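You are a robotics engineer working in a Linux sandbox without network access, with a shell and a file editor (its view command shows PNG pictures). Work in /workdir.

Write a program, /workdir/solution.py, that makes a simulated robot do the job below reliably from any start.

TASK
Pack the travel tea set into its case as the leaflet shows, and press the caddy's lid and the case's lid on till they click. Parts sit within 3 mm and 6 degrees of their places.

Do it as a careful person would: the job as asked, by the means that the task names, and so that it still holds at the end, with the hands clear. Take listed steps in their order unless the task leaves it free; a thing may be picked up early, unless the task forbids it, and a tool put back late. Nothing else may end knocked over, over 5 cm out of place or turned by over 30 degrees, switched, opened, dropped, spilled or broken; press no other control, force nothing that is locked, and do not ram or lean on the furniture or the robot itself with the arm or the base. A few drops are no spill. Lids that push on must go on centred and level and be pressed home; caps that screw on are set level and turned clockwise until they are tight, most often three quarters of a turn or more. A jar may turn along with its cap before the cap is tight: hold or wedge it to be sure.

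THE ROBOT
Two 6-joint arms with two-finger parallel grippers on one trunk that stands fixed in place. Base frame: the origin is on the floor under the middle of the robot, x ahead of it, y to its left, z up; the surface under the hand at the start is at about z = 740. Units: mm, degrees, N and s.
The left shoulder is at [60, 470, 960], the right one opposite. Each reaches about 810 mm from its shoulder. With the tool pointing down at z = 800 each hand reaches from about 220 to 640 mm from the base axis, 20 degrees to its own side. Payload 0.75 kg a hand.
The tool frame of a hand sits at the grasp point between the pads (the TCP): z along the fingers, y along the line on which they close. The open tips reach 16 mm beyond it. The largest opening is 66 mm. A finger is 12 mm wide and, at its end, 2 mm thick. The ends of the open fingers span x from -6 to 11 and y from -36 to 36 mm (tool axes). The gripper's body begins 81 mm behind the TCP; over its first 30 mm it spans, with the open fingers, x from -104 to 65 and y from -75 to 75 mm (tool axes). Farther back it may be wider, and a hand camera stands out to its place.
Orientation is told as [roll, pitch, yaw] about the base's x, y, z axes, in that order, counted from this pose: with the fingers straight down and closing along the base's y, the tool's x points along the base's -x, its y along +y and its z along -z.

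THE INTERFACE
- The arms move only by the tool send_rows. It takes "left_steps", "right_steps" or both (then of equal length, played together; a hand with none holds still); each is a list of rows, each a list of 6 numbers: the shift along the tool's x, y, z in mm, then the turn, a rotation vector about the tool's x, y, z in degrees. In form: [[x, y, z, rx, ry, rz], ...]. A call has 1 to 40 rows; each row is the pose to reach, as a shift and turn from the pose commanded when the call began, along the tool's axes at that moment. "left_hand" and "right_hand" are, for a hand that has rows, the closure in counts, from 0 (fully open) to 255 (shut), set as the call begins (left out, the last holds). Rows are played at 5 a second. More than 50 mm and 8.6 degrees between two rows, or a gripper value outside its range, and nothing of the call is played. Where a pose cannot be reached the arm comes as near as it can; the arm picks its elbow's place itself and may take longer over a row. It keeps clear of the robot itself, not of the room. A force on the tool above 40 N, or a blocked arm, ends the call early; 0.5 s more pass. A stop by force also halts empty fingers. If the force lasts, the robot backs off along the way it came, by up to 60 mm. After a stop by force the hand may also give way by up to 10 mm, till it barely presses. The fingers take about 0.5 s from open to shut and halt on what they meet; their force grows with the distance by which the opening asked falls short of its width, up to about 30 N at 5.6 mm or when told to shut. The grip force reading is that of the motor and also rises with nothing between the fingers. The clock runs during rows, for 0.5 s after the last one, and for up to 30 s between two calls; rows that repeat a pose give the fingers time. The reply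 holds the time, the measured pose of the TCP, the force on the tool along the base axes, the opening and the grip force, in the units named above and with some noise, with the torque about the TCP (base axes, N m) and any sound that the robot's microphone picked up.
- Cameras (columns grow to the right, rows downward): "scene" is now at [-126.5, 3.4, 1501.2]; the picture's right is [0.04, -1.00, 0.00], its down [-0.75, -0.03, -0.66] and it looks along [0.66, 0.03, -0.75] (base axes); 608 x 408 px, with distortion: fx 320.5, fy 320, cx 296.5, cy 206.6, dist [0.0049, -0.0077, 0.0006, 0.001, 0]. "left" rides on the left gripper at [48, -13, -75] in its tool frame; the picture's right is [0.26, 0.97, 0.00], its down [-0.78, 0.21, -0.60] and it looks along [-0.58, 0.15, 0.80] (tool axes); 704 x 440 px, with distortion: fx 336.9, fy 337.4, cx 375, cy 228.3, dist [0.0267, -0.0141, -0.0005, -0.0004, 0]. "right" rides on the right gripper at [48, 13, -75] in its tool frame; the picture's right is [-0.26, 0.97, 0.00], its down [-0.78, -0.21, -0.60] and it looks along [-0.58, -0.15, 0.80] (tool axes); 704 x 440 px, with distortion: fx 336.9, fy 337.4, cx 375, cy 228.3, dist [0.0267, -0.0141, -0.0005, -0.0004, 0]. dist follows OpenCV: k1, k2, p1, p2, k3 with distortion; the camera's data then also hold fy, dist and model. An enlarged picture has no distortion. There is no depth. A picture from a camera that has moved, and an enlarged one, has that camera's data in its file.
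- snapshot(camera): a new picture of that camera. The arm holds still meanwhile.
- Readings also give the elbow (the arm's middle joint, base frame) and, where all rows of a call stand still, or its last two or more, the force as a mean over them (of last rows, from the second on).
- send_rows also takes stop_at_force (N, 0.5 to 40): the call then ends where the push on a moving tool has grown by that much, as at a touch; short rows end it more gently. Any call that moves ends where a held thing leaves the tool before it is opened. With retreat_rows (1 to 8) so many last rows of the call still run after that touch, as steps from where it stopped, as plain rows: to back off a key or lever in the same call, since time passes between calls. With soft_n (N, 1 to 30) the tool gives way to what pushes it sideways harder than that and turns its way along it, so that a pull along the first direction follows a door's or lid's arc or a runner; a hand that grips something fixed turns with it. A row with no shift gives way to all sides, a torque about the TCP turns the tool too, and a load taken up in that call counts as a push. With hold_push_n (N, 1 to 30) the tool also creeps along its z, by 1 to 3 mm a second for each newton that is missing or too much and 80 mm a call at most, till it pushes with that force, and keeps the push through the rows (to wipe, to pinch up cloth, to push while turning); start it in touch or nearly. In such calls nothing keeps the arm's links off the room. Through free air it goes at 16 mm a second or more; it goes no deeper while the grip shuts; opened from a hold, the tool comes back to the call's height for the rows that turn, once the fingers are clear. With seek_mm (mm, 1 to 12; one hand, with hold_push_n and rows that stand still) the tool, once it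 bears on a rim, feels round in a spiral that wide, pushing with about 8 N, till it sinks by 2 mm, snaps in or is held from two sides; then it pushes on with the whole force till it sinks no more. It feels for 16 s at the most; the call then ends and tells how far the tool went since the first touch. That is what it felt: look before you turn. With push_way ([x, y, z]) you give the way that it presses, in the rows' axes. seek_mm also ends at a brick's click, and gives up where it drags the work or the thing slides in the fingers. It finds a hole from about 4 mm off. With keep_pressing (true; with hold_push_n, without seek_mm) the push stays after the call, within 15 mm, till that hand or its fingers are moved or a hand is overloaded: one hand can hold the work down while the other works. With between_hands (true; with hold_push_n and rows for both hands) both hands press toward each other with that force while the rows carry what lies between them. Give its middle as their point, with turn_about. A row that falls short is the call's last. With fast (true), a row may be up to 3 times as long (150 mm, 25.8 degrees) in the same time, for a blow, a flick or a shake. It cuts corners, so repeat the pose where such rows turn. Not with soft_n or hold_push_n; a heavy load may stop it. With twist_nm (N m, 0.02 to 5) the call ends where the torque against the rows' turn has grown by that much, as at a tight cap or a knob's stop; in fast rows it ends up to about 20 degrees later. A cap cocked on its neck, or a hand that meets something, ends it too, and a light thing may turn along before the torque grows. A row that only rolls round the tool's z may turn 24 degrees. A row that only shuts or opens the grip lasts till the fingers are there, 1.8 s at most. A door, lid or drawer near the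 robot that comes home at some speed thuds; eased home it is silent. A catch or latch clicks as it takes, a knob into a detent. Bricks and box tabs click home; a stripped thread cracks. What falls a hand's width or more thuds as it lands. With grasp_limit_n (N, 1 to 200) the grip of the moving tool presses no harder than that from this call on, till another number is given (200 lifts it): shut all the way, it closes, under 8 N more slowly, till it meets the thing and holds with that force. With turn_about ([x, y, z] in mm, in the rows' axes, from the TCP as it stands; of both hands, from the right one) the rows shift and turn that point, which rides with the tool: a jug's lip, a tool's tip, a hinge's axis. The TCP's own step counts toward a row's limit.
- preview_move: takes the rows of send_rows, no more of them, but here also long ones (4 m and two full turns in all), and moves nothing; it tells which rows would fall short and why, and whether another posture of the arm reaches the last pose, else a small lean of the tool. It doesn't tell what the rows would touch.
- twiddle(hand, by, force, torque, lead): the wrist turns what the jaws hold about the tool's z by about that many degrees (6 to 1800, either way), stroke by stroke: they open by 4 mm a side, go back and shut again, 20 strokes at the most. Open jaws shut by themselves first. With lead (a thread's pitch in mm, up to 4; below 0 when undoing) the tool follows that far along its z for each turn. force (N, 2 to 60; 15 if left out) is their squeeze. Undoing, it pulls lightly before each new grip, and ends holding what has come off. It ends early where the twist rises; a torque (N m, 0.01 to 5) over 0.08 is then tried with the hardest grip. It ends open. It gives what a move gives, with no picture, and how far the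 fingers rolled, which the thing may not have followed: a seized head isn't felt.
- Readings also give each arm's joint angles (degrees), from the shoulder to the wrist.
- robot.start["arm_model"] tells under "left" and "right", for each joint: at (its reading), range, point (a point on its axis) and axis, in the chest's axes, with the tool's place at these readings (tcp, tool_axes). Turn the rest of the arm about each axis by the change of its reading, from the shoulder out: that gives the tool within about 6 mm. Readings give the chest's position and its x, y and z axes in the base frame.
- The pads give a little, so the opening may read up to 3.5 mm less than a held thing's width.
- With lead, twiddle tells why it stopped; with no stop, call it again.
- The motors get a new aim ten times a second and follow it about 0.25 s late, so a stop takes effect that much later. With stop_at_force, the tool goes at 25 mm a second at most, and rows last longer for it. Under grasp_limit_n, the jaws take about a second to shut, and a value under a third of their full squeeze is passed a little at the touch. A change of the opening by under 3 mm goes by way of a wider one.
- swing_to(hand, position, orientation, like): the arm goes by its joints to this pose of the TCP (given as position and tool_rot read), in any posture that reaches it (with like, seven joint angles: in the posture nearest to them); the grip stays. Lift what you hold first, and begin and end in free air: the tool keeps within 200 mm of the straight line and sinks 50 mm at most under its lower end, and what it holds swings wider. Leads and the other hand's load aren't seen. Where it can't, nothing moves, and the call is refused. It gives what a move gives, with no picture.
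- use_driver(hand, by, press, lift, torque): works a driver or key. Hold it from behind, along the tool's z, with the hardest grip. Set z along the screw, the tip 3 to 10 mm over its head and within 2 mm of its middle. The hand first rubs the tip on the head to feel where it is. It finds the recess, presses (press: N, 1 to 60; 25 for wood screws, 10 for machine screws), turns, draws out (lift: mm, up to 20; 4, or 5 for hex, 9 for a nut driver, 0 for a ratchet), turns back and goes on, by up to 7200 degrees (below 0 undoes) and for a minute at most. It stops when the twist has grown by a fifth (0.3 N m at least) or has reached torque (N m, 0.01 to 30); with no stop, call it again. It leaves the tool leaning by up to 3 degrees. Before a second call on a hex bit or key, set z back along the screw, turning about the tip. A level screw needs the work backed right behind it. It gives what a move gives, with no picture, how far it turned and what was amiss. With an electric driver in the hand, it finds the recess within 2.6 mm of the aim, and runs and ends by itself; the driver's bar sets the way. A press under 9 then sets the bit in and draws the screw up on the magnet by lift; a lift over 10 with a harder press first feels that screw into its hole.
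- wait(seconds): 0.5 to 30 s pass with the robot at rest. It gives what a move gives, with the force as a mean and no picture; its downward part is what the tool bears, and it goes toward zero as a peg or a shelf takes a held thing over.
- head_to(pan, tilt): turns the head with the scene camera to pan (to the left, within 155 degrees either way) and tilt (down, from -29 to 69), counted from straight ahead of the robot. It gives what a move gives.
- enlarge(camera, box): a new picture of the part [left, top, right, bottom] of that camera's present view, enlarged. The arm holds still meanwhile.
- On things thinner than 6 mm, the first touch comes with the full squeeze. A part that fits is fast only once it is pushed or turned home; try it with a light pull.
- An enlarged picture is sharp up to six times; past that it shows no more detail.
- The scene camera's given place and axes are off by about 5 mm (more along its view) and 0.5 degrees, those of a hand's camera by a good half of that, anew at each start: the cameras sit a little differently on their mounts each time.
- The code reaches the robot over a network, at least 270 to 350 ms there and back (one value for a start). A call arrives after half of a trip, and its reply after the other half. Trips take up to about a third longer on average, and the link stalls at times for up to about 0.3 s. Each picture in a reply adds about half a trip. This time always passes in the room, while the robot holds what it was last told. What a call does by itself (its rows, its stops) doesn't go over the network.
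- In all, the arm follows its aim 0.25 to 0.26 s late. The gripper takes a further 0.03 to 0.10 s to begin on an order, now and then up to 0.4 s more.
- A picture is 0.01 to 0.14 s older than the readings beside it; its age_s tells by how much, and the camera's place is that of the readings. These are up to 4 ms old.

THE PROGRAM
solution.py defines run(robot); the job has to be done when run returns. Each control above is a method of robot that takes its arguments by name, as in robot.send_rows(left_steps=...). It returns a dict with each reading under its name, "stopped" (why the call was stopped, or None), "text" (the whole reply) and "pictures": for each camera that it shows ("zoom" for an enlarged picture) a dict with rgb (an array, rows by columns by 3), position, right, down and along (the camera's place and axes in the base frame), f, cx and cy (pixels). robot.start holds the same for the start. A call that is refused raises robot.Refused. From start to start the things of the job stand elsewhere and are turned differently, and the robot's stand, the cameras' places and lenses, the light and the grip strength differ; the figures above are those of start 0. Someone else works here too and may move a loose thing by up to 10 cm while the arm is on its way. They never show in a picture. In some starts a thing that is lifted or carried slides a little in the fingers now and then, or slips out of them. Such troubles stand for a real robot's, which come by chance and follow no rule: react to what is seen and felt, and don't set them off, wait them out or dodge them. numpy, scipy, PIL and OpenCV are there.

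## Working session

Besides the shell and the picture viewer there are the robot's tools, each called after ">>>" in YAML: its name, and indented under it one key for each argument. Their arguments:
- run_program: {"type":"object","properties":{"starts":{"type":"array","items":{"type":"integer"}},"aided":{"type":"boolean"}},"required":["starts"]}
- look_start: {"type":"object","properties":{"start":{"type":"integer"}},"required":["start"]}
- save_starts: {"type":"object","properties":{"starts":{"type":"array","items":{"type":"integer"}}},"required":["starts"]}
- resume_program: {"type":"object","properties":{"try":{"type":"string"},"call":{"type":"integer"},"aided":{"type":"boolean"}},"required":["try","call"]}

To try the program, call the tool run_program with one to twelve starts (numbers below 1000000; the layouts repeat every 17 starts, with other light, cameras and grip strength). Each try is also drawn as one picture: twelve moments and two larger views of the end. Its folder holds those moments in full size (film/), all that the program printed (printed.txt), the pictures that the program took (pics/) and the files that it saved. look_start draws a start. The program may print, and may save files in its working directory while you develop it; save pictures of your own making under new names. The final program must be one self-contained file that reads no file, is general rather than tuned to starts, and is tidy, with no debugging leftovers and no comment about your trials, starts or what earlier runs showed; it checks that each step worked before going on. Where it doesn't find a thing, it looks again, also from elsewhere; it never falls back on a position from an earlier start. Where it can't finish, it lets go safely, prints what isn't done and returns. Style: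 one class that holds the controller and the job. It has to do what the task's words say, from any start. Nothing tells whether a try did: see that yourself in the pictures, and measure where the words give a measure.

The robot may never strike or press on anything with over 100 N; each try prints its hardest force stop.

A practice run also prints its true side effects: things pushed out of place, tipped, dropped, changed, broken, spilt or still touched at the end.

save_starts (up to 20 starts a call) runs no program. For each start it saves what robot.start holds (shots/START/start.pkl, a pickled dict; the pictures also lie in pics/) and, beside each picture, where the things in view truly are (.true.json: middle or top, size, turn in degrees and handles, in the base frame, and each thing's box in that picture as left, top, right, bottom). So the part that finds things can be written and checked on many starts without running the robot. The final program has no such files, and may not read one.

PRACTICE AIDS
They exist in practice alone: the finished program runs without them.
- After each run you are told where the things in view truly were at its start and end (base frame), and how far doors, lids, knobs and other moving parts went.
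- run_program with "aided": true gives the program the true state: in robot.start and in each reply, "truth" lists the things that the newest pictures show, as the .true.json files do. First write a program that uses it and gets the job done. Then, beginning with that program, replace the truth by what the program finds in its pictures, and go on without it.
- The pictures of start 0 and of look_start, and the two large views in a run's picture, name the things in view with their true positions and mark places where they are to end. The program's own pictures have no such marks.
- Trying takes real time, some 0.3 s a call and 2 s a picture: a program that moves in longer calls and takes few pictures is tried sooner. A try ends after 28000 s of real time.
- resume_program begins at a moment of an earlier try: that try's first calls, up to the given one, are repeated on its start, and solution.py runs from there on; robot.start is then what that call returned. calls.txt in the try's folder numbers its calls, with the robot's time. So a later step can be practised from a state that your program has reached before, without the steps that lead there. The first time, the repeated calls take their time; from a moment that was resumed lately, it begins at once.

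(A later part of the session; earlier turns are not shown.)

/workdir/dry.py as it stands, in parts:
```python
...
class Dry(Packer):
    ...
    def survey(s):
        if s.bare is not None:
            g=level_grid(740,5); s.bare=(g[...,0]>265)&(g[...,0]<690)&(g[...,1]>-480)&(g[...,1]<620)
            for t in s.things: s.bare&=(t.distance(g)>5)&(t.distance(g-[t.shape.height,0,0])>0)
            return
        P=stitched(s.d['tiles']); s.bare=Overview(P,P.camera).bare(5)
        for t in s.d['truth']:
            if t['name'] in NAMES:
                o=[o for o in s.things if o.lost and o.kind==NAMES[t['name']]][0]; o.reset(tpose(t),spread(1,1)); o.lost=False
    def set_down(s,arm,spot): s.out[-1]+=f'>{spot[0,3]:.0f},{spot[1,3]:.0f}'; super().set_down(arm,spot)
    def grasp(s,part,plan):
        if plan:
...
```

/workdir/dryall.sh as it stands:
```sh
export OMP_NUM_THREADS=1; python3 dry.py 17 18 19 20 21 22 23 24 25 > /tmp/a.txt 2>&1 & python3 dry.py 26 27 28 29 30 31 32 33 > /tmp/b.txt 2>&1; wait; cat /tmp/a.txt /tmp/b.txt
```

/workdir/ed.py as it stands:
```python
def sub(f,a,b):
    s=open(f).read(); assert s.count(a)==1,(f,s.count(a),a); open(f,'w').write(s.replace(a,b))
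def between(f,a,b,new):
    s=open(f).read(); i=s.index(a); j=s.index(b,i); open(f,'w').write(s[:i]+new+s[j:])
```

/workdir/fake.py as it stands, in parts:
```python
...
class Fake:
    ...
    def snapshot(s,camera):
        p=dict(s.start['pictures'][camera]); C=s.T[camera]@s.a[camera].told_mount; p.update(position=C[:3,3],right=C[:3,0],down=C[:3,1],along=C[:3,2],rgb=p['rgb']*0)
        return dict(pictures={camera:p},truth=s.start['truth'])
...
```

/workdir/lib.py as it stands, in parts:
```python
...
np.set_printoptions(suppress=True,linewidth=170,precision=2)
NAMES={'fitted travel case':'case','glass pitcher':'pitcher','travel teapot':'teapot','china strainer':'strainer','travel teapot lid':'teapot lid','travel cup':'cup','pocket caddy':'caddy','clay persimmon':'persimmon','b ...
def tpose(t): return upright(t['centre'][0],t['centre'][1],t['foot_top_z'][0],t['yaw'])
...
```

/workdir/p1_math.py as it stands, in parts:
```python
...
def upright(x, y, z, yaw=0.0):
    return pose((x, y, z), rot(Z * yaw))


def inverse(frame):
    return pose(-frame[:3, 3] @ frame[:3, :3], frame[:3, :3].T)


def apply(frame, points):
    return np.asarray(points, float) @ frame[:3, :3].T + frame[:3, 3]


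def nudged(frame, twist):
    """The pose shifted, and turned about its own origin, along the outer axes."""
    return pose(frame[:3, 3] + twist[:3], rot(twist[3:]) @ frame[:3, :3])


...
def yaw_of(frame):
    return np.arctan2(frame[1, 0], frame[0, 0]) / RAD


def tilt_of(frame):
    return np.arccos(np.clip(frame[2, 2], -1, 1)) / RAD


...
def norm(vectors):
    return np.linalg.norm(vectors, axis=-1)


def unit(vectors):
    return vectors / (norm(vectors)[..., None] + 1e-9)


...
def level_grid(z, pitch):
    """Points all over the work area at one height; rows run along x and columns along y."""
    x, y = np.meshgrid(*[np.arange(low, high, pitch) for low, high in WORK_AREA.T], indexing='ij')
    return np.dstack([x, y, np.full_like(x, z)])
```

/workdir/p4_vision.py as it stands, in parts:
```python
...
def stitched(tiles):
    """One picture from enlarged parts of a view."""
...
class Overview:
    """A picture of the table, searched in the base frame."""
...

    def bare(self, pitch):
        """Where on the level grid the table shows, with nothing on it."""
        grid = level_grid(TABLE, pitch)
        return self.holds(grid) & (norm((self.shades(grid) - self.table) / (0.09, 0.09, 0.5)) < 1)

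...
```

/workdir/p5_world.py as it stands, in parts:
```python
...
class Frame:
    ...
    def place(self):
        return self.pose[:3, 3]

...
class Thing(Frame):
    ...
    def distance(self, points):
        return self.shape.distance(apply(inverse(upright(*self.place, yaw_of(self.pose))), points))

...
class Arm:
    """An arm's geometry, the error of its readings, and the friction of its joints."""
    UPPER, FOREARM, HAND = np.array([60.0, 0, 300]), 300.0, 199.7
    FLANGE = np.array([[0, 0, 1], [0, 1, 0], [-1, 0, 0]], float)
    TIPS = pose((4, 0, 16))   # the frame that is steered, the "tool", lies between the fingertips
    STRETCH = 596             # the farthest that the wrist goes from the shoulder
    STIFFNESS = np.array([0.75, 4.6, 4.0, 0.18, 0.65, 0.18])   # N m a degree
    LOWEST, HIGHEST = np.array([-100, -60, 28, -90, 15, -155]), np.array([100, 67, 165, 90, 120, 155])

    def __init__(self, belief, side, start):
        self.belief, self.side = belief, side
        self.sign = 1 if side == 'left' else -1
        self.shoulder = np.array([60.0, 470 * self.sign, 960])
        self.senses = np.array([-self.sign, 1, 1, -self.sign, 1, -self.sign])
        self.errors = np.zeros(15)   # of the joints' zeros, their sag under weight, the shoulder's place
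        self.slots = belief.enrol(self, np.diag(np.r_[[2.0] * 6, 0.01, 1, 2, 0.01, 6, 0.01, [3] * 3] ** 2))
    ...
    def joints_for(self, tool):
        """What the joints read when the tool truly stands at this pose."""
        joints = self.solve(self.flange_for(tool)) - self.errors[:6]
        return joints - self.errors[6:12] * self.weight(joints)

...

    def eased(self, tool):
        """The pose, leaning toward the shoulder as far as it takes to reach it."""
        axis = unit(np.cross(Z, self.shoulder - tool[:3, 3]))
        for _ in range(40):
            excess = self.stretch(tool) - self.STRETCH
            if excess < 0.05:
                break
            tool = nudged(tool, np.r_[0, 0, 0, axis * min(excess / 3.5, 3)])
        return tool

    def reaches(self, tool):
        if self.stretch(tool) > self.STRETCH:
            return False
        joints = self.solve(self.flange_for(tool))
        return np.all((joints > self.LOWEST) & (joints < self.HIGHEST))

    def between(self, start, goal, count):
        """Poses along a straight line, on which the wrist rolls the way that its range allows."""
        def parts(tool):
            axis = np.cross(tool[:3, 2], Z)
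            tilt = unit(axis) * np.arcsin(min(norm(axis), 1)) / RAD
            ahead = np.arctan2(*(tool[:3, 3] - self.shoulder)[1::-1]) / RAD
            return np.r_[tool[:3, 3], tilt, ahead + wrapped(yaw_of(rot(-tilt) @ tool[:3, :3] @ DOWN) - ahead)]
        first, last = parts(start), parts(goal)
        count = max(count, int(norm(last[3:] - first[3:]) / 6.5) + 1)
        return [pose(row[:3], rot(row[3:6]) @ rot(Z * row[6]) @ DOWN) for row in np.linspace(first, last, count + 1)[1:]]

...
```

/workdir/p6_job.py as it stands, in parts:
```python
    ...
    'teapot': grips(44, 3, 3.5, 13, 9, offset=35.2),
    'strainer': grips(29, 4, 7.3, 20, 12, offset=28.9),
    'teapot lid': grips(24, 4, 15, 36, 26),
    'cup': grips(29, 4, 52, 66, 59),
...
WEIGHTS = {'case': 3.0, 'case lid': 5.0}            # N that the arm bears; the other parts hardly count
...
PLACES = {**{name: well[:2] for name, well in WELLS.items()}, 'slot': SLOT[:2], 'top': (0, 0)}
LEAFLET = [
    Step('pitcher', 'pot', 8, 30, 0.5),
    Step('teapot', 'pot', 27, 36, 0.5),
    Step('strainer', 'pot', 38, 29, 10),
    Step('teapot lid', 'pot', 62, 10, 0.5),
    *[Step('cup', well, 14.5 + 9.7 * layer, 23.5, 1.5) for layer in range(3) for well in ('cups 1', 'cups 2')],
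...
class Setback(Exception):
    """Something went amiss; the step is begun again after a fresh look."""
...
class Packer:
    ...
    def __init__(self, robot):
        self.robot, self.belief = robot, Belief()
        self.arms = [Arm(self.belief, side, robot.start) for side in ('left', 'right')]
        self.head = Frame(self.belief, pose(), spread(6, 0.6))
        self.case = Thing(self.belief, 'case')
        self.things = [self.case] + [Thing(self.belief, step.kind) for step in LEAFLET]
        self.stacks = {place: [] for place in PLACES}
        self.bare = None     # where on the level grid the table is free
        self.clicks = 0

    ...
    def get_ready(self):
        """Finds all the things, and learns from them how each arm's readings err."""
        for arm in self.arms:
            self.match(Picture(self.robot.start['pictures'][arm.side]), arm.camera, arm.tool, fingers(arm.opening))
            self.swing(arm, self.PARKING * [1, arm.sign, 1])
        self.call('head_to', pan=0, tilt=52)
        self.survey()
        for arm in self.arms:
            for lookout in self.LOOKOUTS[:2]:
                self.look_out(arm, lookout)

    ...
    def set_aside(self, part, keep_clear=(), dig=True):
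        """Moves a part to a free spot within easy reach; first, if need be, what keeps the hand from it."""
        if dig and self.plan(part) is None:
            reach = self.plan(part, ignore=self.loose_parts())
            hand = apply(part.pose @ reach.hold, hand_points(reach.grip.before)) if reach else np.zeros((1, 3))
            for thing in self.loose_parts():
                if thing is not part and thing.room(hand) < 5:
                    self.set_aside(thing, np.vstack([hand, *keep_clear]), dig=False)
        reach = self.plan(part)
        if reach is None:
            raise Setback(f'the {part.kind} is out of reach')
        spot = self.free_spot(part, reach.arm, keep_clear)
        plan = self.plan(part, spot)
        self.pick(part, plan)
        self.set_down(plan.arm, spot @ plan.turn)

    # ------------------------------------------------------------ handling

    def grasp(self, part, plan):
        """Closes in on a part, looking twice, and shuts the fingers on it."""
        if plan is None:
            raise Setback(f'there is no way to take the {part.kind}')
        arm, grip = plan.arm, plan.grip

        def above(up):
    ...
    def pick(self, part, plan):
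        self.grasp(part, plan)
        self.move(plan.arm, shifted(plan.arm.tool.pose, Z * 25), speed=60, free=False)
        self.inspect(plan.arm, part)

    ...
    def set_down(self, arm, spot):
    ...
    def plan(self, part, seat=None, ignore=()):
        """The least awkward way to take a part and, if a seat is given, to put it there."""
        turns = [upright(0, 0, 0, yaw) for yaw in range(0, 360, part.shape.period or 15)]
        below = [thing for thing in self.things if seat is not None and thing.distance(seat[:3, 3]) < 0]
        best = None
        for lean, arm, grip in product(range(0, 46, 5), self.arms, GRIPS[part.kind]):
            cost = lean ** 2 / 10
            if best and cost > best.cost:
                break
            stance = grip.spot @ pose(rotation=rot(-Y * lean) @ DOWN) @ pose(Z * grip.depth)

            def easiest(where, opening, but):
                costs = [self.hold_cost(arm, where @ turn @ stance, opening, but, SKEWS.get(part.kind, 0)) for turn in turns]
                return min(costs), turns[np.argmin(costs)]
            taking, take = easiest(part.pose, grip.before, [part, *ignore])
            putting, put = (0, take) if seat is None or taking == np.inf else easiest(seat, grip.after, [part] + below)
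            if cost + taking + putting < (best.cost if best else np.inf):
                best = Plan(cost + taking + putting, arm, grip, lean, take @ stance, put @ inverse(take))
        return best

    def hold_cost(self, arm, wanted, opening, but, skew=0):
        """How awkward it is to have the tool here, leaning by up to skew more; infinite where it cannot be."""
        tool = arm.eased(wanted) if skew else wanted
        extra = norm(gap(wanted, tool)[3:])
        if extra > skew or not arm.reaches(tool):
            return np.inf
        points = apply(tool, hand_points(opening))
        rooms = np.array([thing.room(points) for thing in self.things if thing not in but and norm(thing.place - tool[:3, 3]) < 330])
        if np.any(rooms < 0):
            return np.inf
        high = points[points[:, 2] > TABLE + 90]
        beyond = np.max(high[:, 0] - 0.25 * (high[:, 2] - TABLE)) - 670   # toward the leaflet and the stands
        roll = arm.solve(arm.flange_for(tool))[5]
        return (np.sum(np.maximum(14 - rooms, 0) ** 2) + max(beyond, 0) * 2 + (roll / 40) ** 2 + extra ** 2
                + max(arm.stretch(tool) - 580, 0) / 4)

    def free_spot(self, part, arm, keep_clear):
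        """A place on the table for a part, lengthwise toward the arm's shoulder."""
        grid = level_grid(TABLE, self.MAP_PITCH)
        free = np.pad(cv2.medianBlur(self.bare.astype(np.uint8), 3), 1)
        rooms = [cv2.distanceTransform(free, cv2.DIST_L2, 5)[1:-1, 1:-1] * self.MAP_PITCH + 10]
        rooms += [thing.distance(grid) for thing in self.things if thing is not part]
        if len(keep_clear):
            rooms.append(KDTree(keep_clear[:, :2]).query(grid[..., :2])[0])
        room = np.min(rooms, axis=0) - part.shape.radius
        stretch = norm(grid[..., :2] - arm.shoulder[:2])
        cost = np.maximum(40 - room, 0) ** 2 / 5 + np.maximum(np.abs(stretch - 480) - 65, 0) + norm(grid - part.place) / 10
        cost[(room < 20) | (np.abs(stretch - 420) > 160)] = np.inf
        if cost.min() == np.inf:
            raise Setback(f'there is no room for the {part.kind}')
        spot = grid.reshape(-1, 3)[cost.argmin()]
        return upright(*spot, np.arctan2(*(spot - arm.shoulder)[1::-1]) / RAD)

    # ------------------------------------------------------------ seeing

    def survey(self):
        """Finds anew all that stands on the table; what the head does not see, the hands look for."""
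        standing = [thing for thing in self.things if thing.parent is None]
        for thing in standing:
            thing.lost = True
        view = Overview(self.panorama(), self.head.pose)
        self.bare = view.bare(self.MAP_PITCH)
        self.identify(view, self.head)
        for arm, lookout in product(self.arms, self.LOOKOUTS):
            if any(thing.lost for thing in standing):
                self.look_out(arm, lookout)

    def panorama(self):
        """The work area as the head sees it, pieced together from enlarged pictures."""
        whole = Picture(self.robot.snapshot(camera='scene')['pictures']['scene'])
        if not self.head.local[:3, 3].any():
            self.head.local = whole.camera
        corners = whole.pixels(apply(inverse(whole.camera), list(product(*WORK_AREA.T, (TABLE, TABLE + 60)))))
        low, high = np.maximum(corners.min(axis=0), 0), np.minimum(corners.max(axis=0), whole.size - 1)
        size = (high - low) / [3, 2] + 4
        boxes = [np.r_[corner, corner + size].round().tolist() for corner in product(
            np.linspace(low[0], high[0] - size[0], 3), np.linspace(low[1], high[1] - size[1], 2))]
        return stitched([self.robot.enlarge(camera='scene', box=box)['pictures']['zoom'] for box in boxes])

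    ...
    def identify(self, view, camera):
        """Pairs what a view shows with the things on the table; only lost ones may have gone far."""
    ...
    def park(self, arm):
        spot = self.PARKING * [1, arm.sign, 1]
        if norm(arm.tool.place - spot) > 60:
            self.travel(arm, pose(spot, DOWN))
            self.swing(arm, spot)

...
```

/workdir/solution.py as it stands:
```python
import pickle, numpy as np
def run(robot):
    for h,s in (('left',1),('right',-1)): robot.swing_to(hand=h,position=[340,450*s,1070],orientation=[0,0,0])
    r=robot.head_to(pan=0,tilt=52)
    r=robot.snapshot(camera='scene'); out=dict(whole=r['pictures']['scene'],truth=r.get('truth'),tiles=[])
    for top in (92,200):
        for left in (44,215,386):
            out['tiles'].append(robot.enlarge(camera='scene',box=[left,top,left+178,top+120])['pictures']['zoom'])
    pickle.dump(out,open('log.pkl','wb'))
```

```bash
cd /workdir && python3 - <<'EOF'
from ed import *
J='p6_job.py'; W='p5_world.py'
sub(W,"np.array([100, 67, 165, 90, 120, 155])","np.array([100, 69, 165, 90, 120, 155])")
between(W,"    def eased(self, tool):","    def between(",'''    def eased(self, tool):
        """The pose, leaning toward the shoulder as far as it takes to reach it."""
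        axis = unit(np.cross(Z, self.shoulder - tool[:3, 3]))
        for _ in range(25):
            excess = max(self.stretch(tool) - self.STRETCH, 3 * min(self.joints_for(tool)[1] - self.HIGHEST[1], 2))
            if excess < 0:
                break
            tool = nudged(tool, np.r_[0, 0, 0, axis * min(excess / 3.5 + 0.02, 3)])
        return tool

    def reaches(self, tool):
        joints = self.joints_for(tool)
        return self.stretch(tool) < self.STRETCH and np.all((joints > self.LOWEST) & (joints < self.HIGHEST))

''')
sub(J,"range(0, 46, 5)","range(0, 51, 5)")
between(J,"    def free_spot(","    # ------------------------------------------------------------ seeing",'''    def free_spot(self, part, arm, keep_clear):
        """A place on the table for a part. The case's lid keeps its turn; the scoop points at the shoulder."""
        grid = level_grid(TABLE, self.MAP_PITCH)
        free = np.pad(cv2.medianBlur(self.bare.astype(np.uint8), 3), 1)
        rooms = [cv2.distanceTransform(free, cv2.DIST_L2, 5)[1:-1, 1:-1] * self.MAP_PITCH]
        rooms += [thing.distance(grid) for thing in self.things if thing is not part]
        if len(keep_clear):
            rooms.append(KDTree(keep_clear[:, :2]).query(grid[..., :2])[0])
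        offsets = grid[:55, :55] - grid[27, 27]
        footprint = part.distance(part.place + offsets) < 0 if part.kind in WEIGHTS else norm(offsets) < part.shape.radius
        room = cv2.erode(np.min(rooms, axis=0), footprint.astype(np.uint8))
        stretch = norm(grid[..., :2] - arm.shoulder[:2])
        cost = np.maximum(40 - room, 0) ** 2 / 5 + np.maximum(np.abs(stretch - 480) - 65, 0) + norm(grid - part.place) / 10
        cost[(room < 18) | (np.abs(stretch - 420) > 160)] = np.inf
        if cost.min() == np.inf:
            raise Setback(f'there is no room for the {part.kind}')
        spot = grid.reshape(-1, 3)[cost.argmin()]
        return upright(*spot, yaw_of(part.pose) if part.kind in WEIGHTS else np.arctan2(*(spot - arm.shoulder)[1::-1]) / RAD)

''')
sub(J,'''        self.bare = view.bare(self.MAP_PITCH)
        self.identify(view, self.head)
''','''        self.identify(view, self.head)
        self.chart(view)
''')
sub(J,'''    def panorama(self):''','''    def chart(self, view):
        """Maps where there is table with nothing on it but things of the set."""
        grid = level_grid(TABLE, self.MAP_PITCH)
        rays = (self.head.place - grid) / (self.head.place[2] - TABLE)
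        self.bare = view.bare(grid)
        for thing, share in product(self.things, (0, 0.5, 1)):
            if not thing.lost:
                self.bare |= thing.distance(grid + rays * share * (thing.top - TABLE)) < 8

    def panorama(self):''')
sub(J,"self.bare = None     # where on the level grid the table is free","self.bare = None     # the chart of the table")
sub('p4_vision.py','''    def bare(self, pitch):
        """Where on the level grid the table shows, with nothing on it."""
        grid = level_grid(TABLE, pitch)
''','''    def bare(self, grid):
        """At which of these points the table shows."""
''')
between('dry.py',"        if s.bare is not None:","        for t in s.d['truth']","        if s.bare is not None: return\n        P=stitched(s.d['tiles']); s.head.local=P.camera\n")
sub('dry.py',"o.lost=False\n","o.lost=False\n        s.chart(Overview(P,P.camera))\n")
EOF
bash dryall.sh | sed -e 's/ cup:l0//g; s/ cup:l15//g; s/ pit:r10 tea:r10 str:r10//'
cat > t14.py <<'EOF'
from dry import *
ims=[]
for n in (17,19,22,26,29,31):
    D=Dry(n); D.survey(); ims.append(cv2.cvtColor(cv2.resize(D.bare[::-1,::-1].astype(np.uint8)*200+30,None,fx=2,fy=2),cv2.COLOR_GRAY2BGR))
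grid(ims,2,'v/a.png')
EOF
python3 t14.py
```

```text
17 688s cpu 11 tealid:r0>475,-410>500,185 per:l0>390,185 cas:r5 tealid:r15 cup:l30>540,215 cad:l5 cadlid:l5 sco:r0 per:l20(106) caslid:r0
18 649s cpu 8 pit:r0>445,-355 sco:l0>365,380 tealid:l0>555,415 cas:l0 pit:r0 tea:r0 str:r0 tealid:l5 cad:l0 cadlid:l0 sco:l10 per:l0(150) caslid:r5
19 683s cpu 9 sco:r0>510,-440 tealid:l0>475,210 cas:l10 tealid:l0 cup:r50(348)>490,-135 cup:r0 cup:l20 cad:l5 cadlid:l5 sco:r0 per:l20(108) caslid:r5
20 641s cpu 9 tealid:r0>380,-200 cadlid:l0>585,485 cas:r5 tealid:r15 cup:l5 cad:l5 cadlid:l5 sco:l0 per:l20(106) caslid:r10~4(34)
21 295s cpu 11 tealid:l0>455,590 sco:l10>600,585 pit:r0>350,-180 cas:l5 tealid:l0 setback: there is no way to take the cup setback: there is no way to take the cup setback: there is no way to take the cup setback: there is no way to take the cup setback: there is no way to take the cup giving up (there is no way to take the cup); not done: cup, cup, cup, cup, cup, caddy, caddy lid, scoop, persimmon, case lid
22 730s cpu 10 cad:l0>445,250 sco:l0>475,500 tealid:r0>505,-490>450,335>480,420 cas:r0 tealid:r15 cad:l5 cadlid:l5 sco:l0 per:l0(149) caslid:r0
23 670s cpu 8 sco:l0>490,515 tealid:r0>460,-360 cad:l0>400,205 cas:l10 tealid:r15 cad:l5 cadlid:l5 sco:l0 per:l20(109) caslid:r10
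24 740s cpu 10 cad:r0>370,-195>455,235 sco:l0>470,545 tealid:r0>495,-475>370,220 cas:r15~1 pit:r5 tea:r10 str:r10 tealid:r15 cad:r0 cadlid:l5 sco:l0 per:l0(149) caslid:r0
25 626s cpu 7 tealid:r0>535,-330>575,310 cas:l0 pit:r0 tea:r0 str:r0 tealid:r0 cad:l0 cadlid:l0 sco:l15 per:l0(150) caslid:r5
26 726s cpu 11 cadlid:l0>350,180 pit:r0>455,-260 tealid:r0>550,-250>495,165 cas:r0 tealid:r15 cup:r40(42)>515,-170 cup:r0 cup:l5 cad:l5 cadlid:l5 sco:l0 per:l0(149) caslid:r10
27 715s cpu 10>550,260 cad:r0>495,-180 tealid:r0>320,-170>530,425 cas:l10~2 pit:r0 tea:r0 str:r0 tealid:r0 cad:r0>495,-180 cad:r25 cadlid:l0 sco:l5~9(155) per:l0(150) caslid:r10
28 700s cpu 10>450,320 pit:r0>465,-180 cad:l0>510,250 sco:l0>475,515 cas:l5 tealid:r15 cad:l5 cadlid:l5 sco:l0 per:l0(149) caslid:r10~2
29 681s cpu 8 cadlid:l0>585,325 sco:l0>550,510 tealid:r0>435,-180>465,565 cas:l5 pit:r0 tea:r0 str:r0 tealid:r0 cad:l0 cadlid:l0 sco:l15 per:l0(150) caslid:r20
30 684s cpu 8 tea:l0>450,590 tealid:l0>470,230 sco:r0>395,-225 cas:l5 pit:r0 tea:l0 str:r0 tealid:l5 cad:l0 cadlid:l0 sco:r0 per:l0(150) caslid:r0
31 669s cpu 10 tealid:l0>460,255 pit:l0>565,255>545,540 cas:l10~3 pit:l0 tea:r5 str:r10 tealid:l0 cad:l5 cadlid:l5 sco:l0 per:l0(149) caslid:r0
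32 674s cpu 10 per:l0>380,205 tealid:r0>365,-225>520,420 cas:r5~1 pit:r15 tea:r15 str:r20 tealid:r20 cup:l10 cup:l10 cup:l10 cad:l0 cadlid:l0 sco:l0 per:l20(107) caslid:r5
33 674s cpu 10 tealid:r0>450,-200 sco:r5>335,-335 cup:r0>490,-510 cas:r15 tealid:r15 cup:l10 cup:r0 cad:l5 cadlid:l5 sco:r0 per:l20(106) caslid:r0
```

View /workdir/v/a.png

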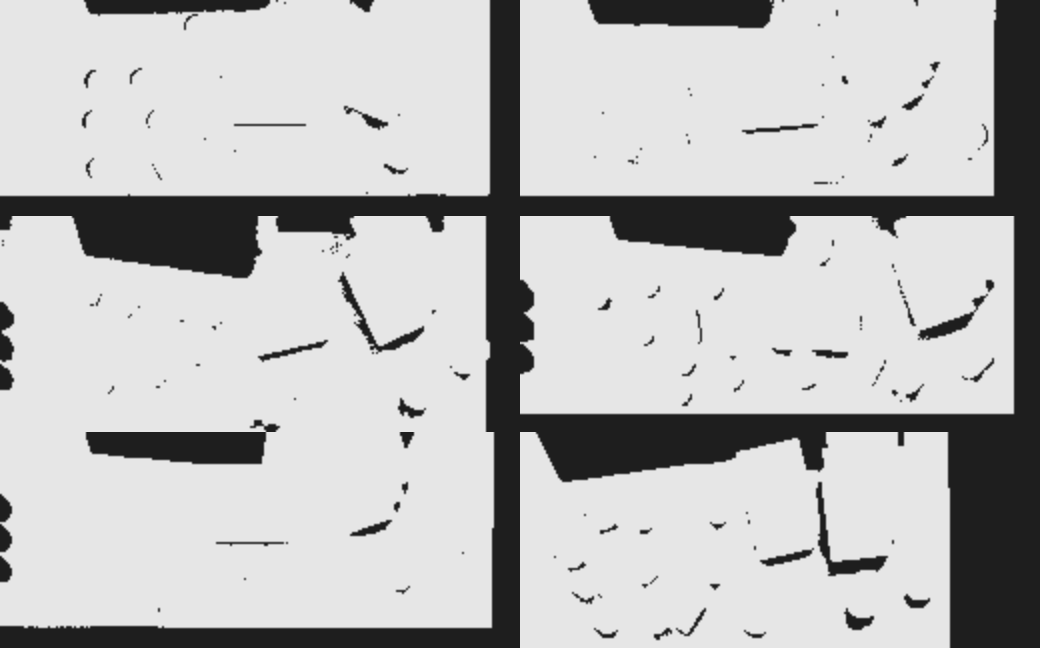

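```bash
cd /workdir && python3 - <<'EOF'
from ed import *
J='p6_job.py'
sub('p4_vision.py',"(0.09, 0.09, 0.5)","(0.09, 0.09, 0.8)")
between(J,"    def chart(self, view):","    def panorama(",'''    def chart(self, view):
        """Maps where there is table with nothing on it but things of the set, and how far back that goes."""
        grid = level_grid(TABLE, self.MAP_PITCH)
        rays = (self.head.place - grid) / (self.head.place[2] - TABLE)
        bare = view.bare(grid)
        for thing, share in product(self.things, (0, 0.5, 1)):
            if not thing.lost:
                bare |= thing.distance(grid + rays * share * (thing.top - TABLE)) < 12
        self.bare = cv2.medianBlur(bare.astype(np.uint8), 5)
        behind = (self.bare == 0) & (grid[..., 0] > 560) & (self.bare[len(grid) // 2] > 0)
        self.back = grid[0, :, 1], np.where(behind, grid[..., 0], WORK_AREA[1, 0]).min(axis=0)

''')
sub(J,"self.bare = None     # the chart of the table","self.bare = self.back = None   # the chart of the table")
sub(J,'''        high = points[points[:, 2] > TABLE + 90]
        beyond = np.max(high[:, 0] - 0.25 * (high[:, 2] - TABLE)) - 670   # toward the leaflet and the stands
''','''        beyond = np.max(points[:, 0] - 0.35 * (points[:, 2] - TABLE) - np.interp(points[:, 1], *self.back)) + 10
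''')
sub(J,"max(beyond, 0) * 2","max(beyond, 0) * 5")
sub(J,"np.pad(cv2.medianBlur(self.bare.astype(np.uint8), 3), 1)","np.pad(self.bare, 1)")
sub(J,'''    def free_spot(self, part, arm, keep_clear):
        """A place on the table for a part. The case's lid keeps its turn; the scoop points at the shoulder."""''','''    def free_spots(self, part, arm, keep_clear):
        """Places on the table for a part, best first. The case's lid keeps its turn; the scoop points at the shoulder."""''')
between(J,"        if cost.min() == np.inf:","    # ------------------------------------------------------------ seeing",'''        while cost.min() < np.inf:
            spot = grid.reshape(-1, 3)[cost.argmin()]
            cost[norm(grid - spot) < 70] = np.inf
            yield upright(*spot, yaw_of(part.pose) if part.kind in WEIGHTS else np.arctan2(*(spot - arm.shoulder)[1::-1]) / RAD)

''')
between(J,"        spot = self.free_spot(part, reach.arm, keep_clear)","    # ------------------------------------------------------------ handling",'''        for spot in self.free_spots(part, reach.arm, keep_clear):
            plan = self.plan(part, spot)
            if plan and plan.cost < reach.cost + 150:
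                self.pick(part, plan)
                return self.set_down(plan.arm, spot @ plan.turn)
        raise Setback(f'there is no room for the {part.kind}')

''')
sub(J,"        if dig and self.plan(part) is None:\n","        reach = self.plan(part)\n        if dig and (reach is None or reach.cost > reach.lean ** 2 / 10 + 200):\n")
EOF
bash dryall.sh | sed -e 's/ cup:l0 / /g;s/ cup:l0 / /g; s/ cup:l15 / /g; s/ cup:l15 / /g; s/ pit:r10 tea:r10 str:r10//; s/ [a-z]*:[lr][05] / /g; s/ [a-z]*:[lr][05] / /g'
```

```text
17 686s cpu 9 tealid:r0>475,-410 cup:l0>500,185 per:l0>390,185 tealid:r15 cup:l25>540,215 per:l20(106) caslid:r0
18 654s cpu 8 pit:r0>460,-335 sco:l0>615,585 tealid:l0>560,415 str:r0 cadlid:l0 sco:l15 per:l0(150) caslid:r5
19 682s cpu 11 sco:r0>510,-430 tealid:l0>475,210 cas:l10 cup:r50(226)>355,-165 sco:r0 per:l20(108) caslid:r5
20 641s cpu 9 tealid:r0>380,-200 cadlid:l0>585,485 tealid:r15 per:l20(106) caslid:r10~4(477)
21 706s cpu 11 tealid:l0>460,585 sco:l0>600,585 pit:r0>355,-180 cup:l45>425,200 per:l0(149) caslid:r5
22 726s cpu 10 cad:l0>445,250 sco:l0>475,500 tealid:r0>415,-235 cup:l0>450,335 cup:l0>480,420 tealid:r15 per:l0(149) caslid:r0
23 666s cpu 9 sco:l0>490,515 tealid:r0>475,-170 cad:l0>400,205 cas:l10 tealid:r15 per:l20(109) caslid:r5
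24 739s cpu 10 cad:r0>370,-195 cup:l0>465,235 sco:l0>470,545 tealid:r0>495,-475 cup:l0>380,205 cas:r15~1 tea:r10 str:r10 tealid:r15 per:l0(149) caslid:r0
25 625s cpu 6 tealid:r0>535,-330 cup:l0>575,310 str:r0 cadlid:l0 sco:l15 per:l0(150) caslid:r5
26 728s cpu 11 cadlid:l0>355,185 pit:r0>460,-265 tealid:r0>555,-250 cup:l0>505,160 tealid:r15 cup:r40>515,-170 sco:l0 per:l0(149) caslid:r0
27 722s cpu 10 cup:l0>555,260 cad:r0>495,-180 tealid:r0>575,-485 cup:l0>530,425 cas:l10~2 tealid:r0 cad:r0>495,-180 cad:r25 sco:l5~9(155) per:l0(150) caslid:r0
28 700s cpu 10 cup:l0>450,320 pit:r0>465,-180 cad:l0>510,250 sco:l0>475,515 tealid:r15 per:l0(149) caslid:r10~2
29 681s cpu 8 cadlid:l0>585,325 sco:l0>550,510 tealid:r0>435,-180 cup:l0>465,570 str:r0 cadlid:l0 sco:l15 per:l0(150) caslid:r10
30 677s cpu 8 tea:l0>480,375 tealid:l0>455,595 sco:r0>385,-190 str:r0 cadlid:l0 per:l0(150) caslid:r5
31 667s cpu 9 tealid:l0>460,255 pit:l0>565,255 cup:l0>470,410 cas:l10~3 str:r10 sco:l0 per:l0(149) caslid:r0
32 674s cpu 9 per:l0>380,205 tealid:r0>380,-220 cup:l0>520,420 cas:r5~1 pit:r15 tea:r15 str:r20 tealid:r20 cup:l10 cup:l10 cup:l10 per:l20(107) caslid:r5
33 662s cpu 10 tealid:r0>450,-200 sco:r5>345,-335 cup:r0>520,-255 cas:r15 tealid:r15 sco:r0 per:l20(106) caslid:r0
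```

```bash
cd /workdir
cat > devwrap.py <<'EOF'


# ---- development wrapper
import pickle, traceback
NAMES={'fitted travel case':'case','glass pitcher':'pitcher','travel teapot':'teapot','china strainer':'strainer','travel teapot lid':'teapot lid','travel cup':'cup','pocket caddy':'caddy','clay persimmon':'persimmon','bamboo leaf scoop':'scoop','pocket caddy lid':'caddy lid','travel case lid':'case lid'}
np.set_printoptions(suppress=True,linewidth=200,precision=1)
class Proxy:
    def __init__(s,robot): s.r=robot; s.start=robot.start; s.Refused=robot.Refused; s.n=0; s.t=0; s.truth=robot.start.get('truth',[]); s.owner=None
    def __getattr__(s,name):
        def f(**k):
            s.n+=1; r=getattr(s.r,name)(**k); s.t=r.get('time',s.t); s.last=r
            if r.get('pictures'): s.truth=r.get('truth',[])
            if r.get('heard'): s.owner.report('  HEARD',r['heard'])
            if r.get('stopped'): s.owner.report('  STOPPED',r['stopped'])
            return r
        return f
class Dev(Packer):
    def __init__(s,robot):
        p=Proxy(robot); p.owner=s; s.f=open('log.txt','w'); s.log=[]; s.notes=[]; super().__init__(p)
    def report(s,*a):
        print(f'[{s.robot.n} {s.robot.t:.0f}s]',*a,file=s.f,flush=True)
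        if not a[0].startswith((' ','packed')): print(f'[{s.robot.n}]',*a)
    def err(s,thing):
        mid=apply(thing.pose,Z*thing.shape.height/2); c=[t for t in s.robot.truth if NAMES.get(t['name'])==thing.kind]
        if not c: return ''
        t=min(c,key=lambda t:norm(mid-t['centre'])); return f"{mid-t['centre']} t{tilt_of(thing.pose):.0f}/{t['tilt']}".replace('  ',' ')
    def measure(s,picture,camera,thing,*a,**k):
        before=thing.pose; cam=camera.pose; ok=super().measure(picture,camera,thing,*a,**k); f=s.last_fit
        s.log.append(dict(n=s.robot.n,kind=thing.kind,before=before,cam=cam,fit=f and f.frame,score=f and f.score,screens=[(t.kind,t.pose) for t in s.things if t is not thing and not t.lost]))
        s.notes.append(f"{thing.kind} {f.score:.2f}/{f.seen} {s.err(thing)}" if f else f'{thing.kind} none'); return ok
    def flush(s,tag): s.report('   ',tag,' | '.join(s.notes)); s.notes=[]
    def inspect(s,arm,*a,**k):
        try: return super().inspect(arm,*a,**k)
        finally: s.flush('see')
    def identify(s,view,camera):
        super().identify(view,camera); n=len(s.notes); s.notes=s.notes[:2]; s.flush(f'identify {n} lost {[t.kind for t in s.things if t.lost]}')
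    def grasp(s,part,plan):
        if plan: s.report('  grasp',part.kind,part.place[:2].round(),plan.arm.side,'lean',plan.lean,'cost',round(plan.cost))
        super().grasp(part,plan); s.report('   width',plan.arm.opening)
    def pack(s,step):
        if step.kind=='case lid' and s.robot.truth:
            for a in s.arms: s.park(a)
            s.robot.snapshot(camera='scene'); c=[t for t in s.robot.truth if NAMES.get(t['name'])=='case'][0]; B=inverse(upright(*c['centre'][:2],740,c['yaw']))
            for t in s.robot.truth:
                k=NAMES.get(t['name'])
                if k and 'case' not in k:
                    p=apply(B,t['centre'])-Z*SHAPES[k].height/2; off=min((p-[*PLACES[x.place],x.foot] for x in LEAFLET if x.kind==k),key=norm); s.report('  TRUE',k,off,'tilt',t['tilt'])
        super().pack(step)
def run(robot):
    d=Dev(robot)
    try: d.run()
    except Exception: traceback.print_exc(file=d.f); raise
    finally: d.report('  end'); pickle.dump(d.log,open('log.pkl','wb'))
EOF
cat > build.sh <<'EOF'
cd /workdir; cat p[0-9]_*.py > solution.py; if [ "$1" = dev ]; then cat devwrap.py $2 >> solution.py; fi; python3 -m py_compile solution.py && wc -l solution.py
EOF
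bash build.sh dev
```

```text
1462 solution.py
```

>>> run_program:
  starts: [17,18,25]
  aided: true

```text
start 17: the program ran to its end; ended at 583 s after 367 calls; force stops 0; side effects: none; picture: runs/017_start17/film.png
truly, at the start (base frame, mm): fitted travel case middle [525.0, -20.0, 759.0], turned -90.0 degrees; glass pitcher middle [370.0, -205.0, 767.0], turned -94.0 degrees; travel teapot middle [378.0, -345.0, 763.0], turned -100.0 degrees; china strainer middle [418.0, -506.0, 755.0], turned -179.0 degrees; travel teapot lid middle [352.0, -73.0, 754.0], turned -162.0 degrees; travel cup middle [652.0, 153.0, 755.0], turned 75.0 degrees; travel cup middle [426.0, 393.0, 755.0], turned -159.0 degrees; travel cup middle [524.0, 281.0, 755.0], turned -41.0 degrees; travel cup middle [372.0, 109.0, 755.0], turned -96.0 degrees; travel cup middle [316.0, 384.0, 755.0], turned -176.0 degrees; travel cup middle [522.0, 387.0, 755.0], turned 65.0 degrees; pocket caddy middle [323.0, 227.0, 769.0], turned -166.0 degrees; clay persimmon middle [375.0, 42.0, 755.0], turned 166.0 degrees; bamboo leaf scoop middle [296.0, -252.0, 748.0], turned -100.0 degrees; pocket caddy lid middle [441.0, 250.0, 748.0], turned -180.0 degrees; travel case lid middle [582.0, -300.0, 786.0], turned 158.0 degrees
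truly, at the end (base frame, mm): fitted travel case middle [365.0, 8.0, 759.0], turned -90.0 degrees; glass pitcher middle [384.0, 68.0, 775.0], turned -122.0 degrees; travel teapot middle [383.0, 67.0, 790.0], turned -6.0 degrees; china strainer middle [384.0, 68.0, 793.0], turned -91.0 degrees; travel teapot lid middle [477.0, -407.0, 754.0], turned 144.0 degrees; travel cup middle [652.0, 153.0, 755.0], turned 75.0 degrees; travel cup middle [426.0, 393.0, 755.0], turned -159.0 degrees; travel cup middle [524.0, 281.0, 755.0], turned -41.0 degrees; travel cup middle [497.0, 185.0, 755.0], turned -71.0 degrees; travel cup middle [316.0, 384.0, 755.0], turned -176.0 degrees; travel cup middle [522.0, 387.0, 755.0], turned 65.0 degrees; pocket caddy middle [323.0, 227.0, 769.0], turned -166.0 degrees; clay persimmon middle [391.0, 186.0, 755.0], turned -177.0 degrees; bamboo leaf scoop middle [296.0, -252.0, 748.0], turned -100.0 degrees; pocket caddy lid middle [441.0, 250.0, 748.0], turned -180.0 degrees; travel case lid middle [582.0, -300.0, 786.0], turned 158.0 degrees
[94] setback: the fingers did not get down round the case
[133] setback: the pitcher slipped out of the fingers
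[144] setback: the pitcher is not where it was
[263] setback: the strainer is not where it was
[294] setback: the strainer is not where it was
[326] setback: the strainer is not where it was
[328] setback: the teapot lid is not where it was
[357] setback: the strainer is not where it was
[357] giving up (the strainer is not where it was); not done: teapot lid, cup, cup, cup, cup, cup, cup, caddy, caddy lid, scoop, persimmon, case lid

start 18: the program ran to its end; ended at 530 s after 322 calls; force stops 0; side effects: none; picture: runs/017_start18/film.png
truly, at the start (base frame, mm): fitted travel case middle [564.0, 94.0, 759.0], turned 97.0 degrees; glass pitcher middle [362.0, -51.0, 767.0], turned -109.0 degrees; travel teapot middle [377.0, -201.0, 763.0], turned -103.0 degrees; china strainer middle [351.0, -326.0, 755.0], turned 16.0 degrees; travel teapot lid middle [396.0, 48.0, 754.0], turned 180.0 degrees; travel cup middle [482.0, 263.0, 755.0], turned -90.0 degrees; travel cup middle [570.0, 329.0, 755.0], turned -120.0 degrees; travel cup middle [619.0, 483.0, 755.0], turned 176.0 degrees; travel cup middle [437.0, 522.0, 755.0], turned -106.0 degrees; travel cup middle [474.0, 392.0, 755.0], turned 26.0 degrees; travel cup middle [531.0, 522.0, 755.0], turned -86.0 degrees; pocket caddy middle [398.0, 285.0, 769.0], turned -114.0 degrees; clay persimmon middle [328.0, 487.0, 755.0], turned -77.0 degrees; bamboo leaf scoop middle [377.0, 170.0, 748.0], turned -35.0 degrees; pocket caddy lid middle [325.0, 276.0, 748.0], turned 90.0 degrees; travel case lid middle [582.0, -196.0, 786.0], turned 45.0 degrees
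truly, at the end (base frame, mm): fitted travel case middle [363.0, 13.0, 759.0], turned 91.0 degrees; glass pitcher middle [343.0, -48.0, 775.0], turned -120.0 degrees; travel teapot middle [344.0, -49.0, 790.0], turned -85.0 degrees; china strainer middle [344.0, -48.0, 793.0], turned 51.0 degrees; travel teapot lid middle [569.0, 420.0, 754.0], turned -142.0 degrees; travel cup middle [482.0, 263.0, 755.0], turned -90.0 degrees; travel cup middle [570.0, 329.0, 755.0], turned -120.0 degrees; travel cup middle [619.0, 483.0, 755.0], turned 176.0 degrees; travel cup middle [437.0, 522.0, 755.0], turned -106.0 degrees; travel cup middle [474.0, 392.0, 755.0], turned 26.0 degrees; travel cup middle [531.0, 522.0, 755.0], turned -86.0 degrees; pocket caddy middle [398.0, 285.0, 769.0], turned -114.0 degrees; clay persimmon middle [328.0, 487.0, 755.0], turned -77.0 degrees; bamboo leaf scoop middle [619.0, 586.0, 748.0], turned 12.0 degrees; pocket caddy lid middle [325.0, 276.0, 748.0], turned 90.0 degrees; travel case lid middle [582.0, -196.0, 786.0], turned 45.0 degrees
[193] setback: the strainer is not where it was
[221] setback: the strainer is not where it was
[252] setback: the strainer is not where it was
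[280] setback: the strainer is not where it was
[312] setback: the strainer is not where it was
[312] giving up (the strainer is not where it was); not done: teapot lid, cup, cup, cup, cup, cup, cup, caddy, caddy lid, scoop, persimmon, case lid

start 25: the program ran to its end; ended at 529 s after 319 calls; force stops 0; side effects: none; picture: runs/017_start25/film.png
truly, at the start (base frame, mm): fitted travel case middle [459.0, 83.0, 759.0], turned 87.0 degrees; glass pitcher middle [372.0, -157.0, 767.0], turned 40.0 degrees; travel teapot middle [430.0, -357.0, 763.0], turned -104.0 degrees; china strainer middle [303.0, -277.0, 755.0], turned 105.0 degrees; travel teapot lid middle [275.0, 62.0, 754.0], turned 168.0 degrees; travel cup middle [591.0, 487.0, 755.0], turned -14.0 degrees; travel cup middle [375.0, 560.0, 755.0], turned 22.0 degrees; travel cup middle [508.0, 248.0, 755.0], turned 9.0 degrees; travel cup middle [281.0, -30.0, 755.0], turned 85.0 degrees; travel cup middle [472.0, 338.0, 755.0], turned 26.0 degrees; travel cup middle [300.0, 365.0, 755.0], turned 97.0 degrees; pocket caddy middle [378.0, 409.0, 769.0], turned 94.0 degrees; clay persimmon middle [385.0, 303.0, 755.0], turned -46.0 degrees; bamboo leaf scoop middle [353.0, 237.0, 748.0], turned 168.0 degrees; pocket caddy lid middle [551.0, 574.0, 748.0], turned -68.0 degrees; travel case lid middle [585.0, -195.0, 786.0], turned -12.0 degrees
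truly, at the end (base frame, mm): fitted travel case middle [368.0, 9.0, 759.0], turned 90.0 degrees; glass pitcher middle [347.0, -52.0, 775.0], turned 57.0 degrees; travel teapot middle [348.0, -53.0, 790.0], turned -58.0 degrees; china strainer middle [348.0, -53.0, 793.0], turned 122.0 degrees; travel teapot lid middle [580.0, 320.0, 754.0], turned -148.0 degrees; travel cup middle [591.0, 487.0, 755.0], turned -14.0 degrees; travel cup middle [375.0, 560.0, 755.0], turned 22.0 degrees; travel cup middle [470.0, 176.0, 755.0], turned 10.0 degrees; travel cup middle [524.0, -319.0, 755.0], turned 88.0 degrees; travel cup middle [472.0, 338.0, 755.0], turned 26.0 degrees; travel cup middle [300.0, 365.0, 755.0], turned 97.0 degrees; pocket caddy middle [378.0, 409.0, 769.0], turned 94.0 degrees; clay persimmon middle [385.0, 303.0, 755.0], turned -46.0 degrees; bamboo leaf scoop middle [353.0, 237.0, 748.0], turned 168.0 degrees; pocket caddy lid middle [551.0, 574.0, 748.0], turned -68.0 degrees; travel case lid middle [585.0, -195.0, 786.0], turned -12.0 degrees
[189] setback: the strainer is not where it was
[220] setback: the strainer is not where it was
[250] setback: the strainer is not where it was
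[280] setback: the strainer is not where it was
[309] setback: the strainer is not where it was
[309] giving up (the strainer is not where it was); not done: teapot lid, cup, cup, cup, cup, cup, cup, caddy, caddy lid, scoop, persimmon, case lid
```

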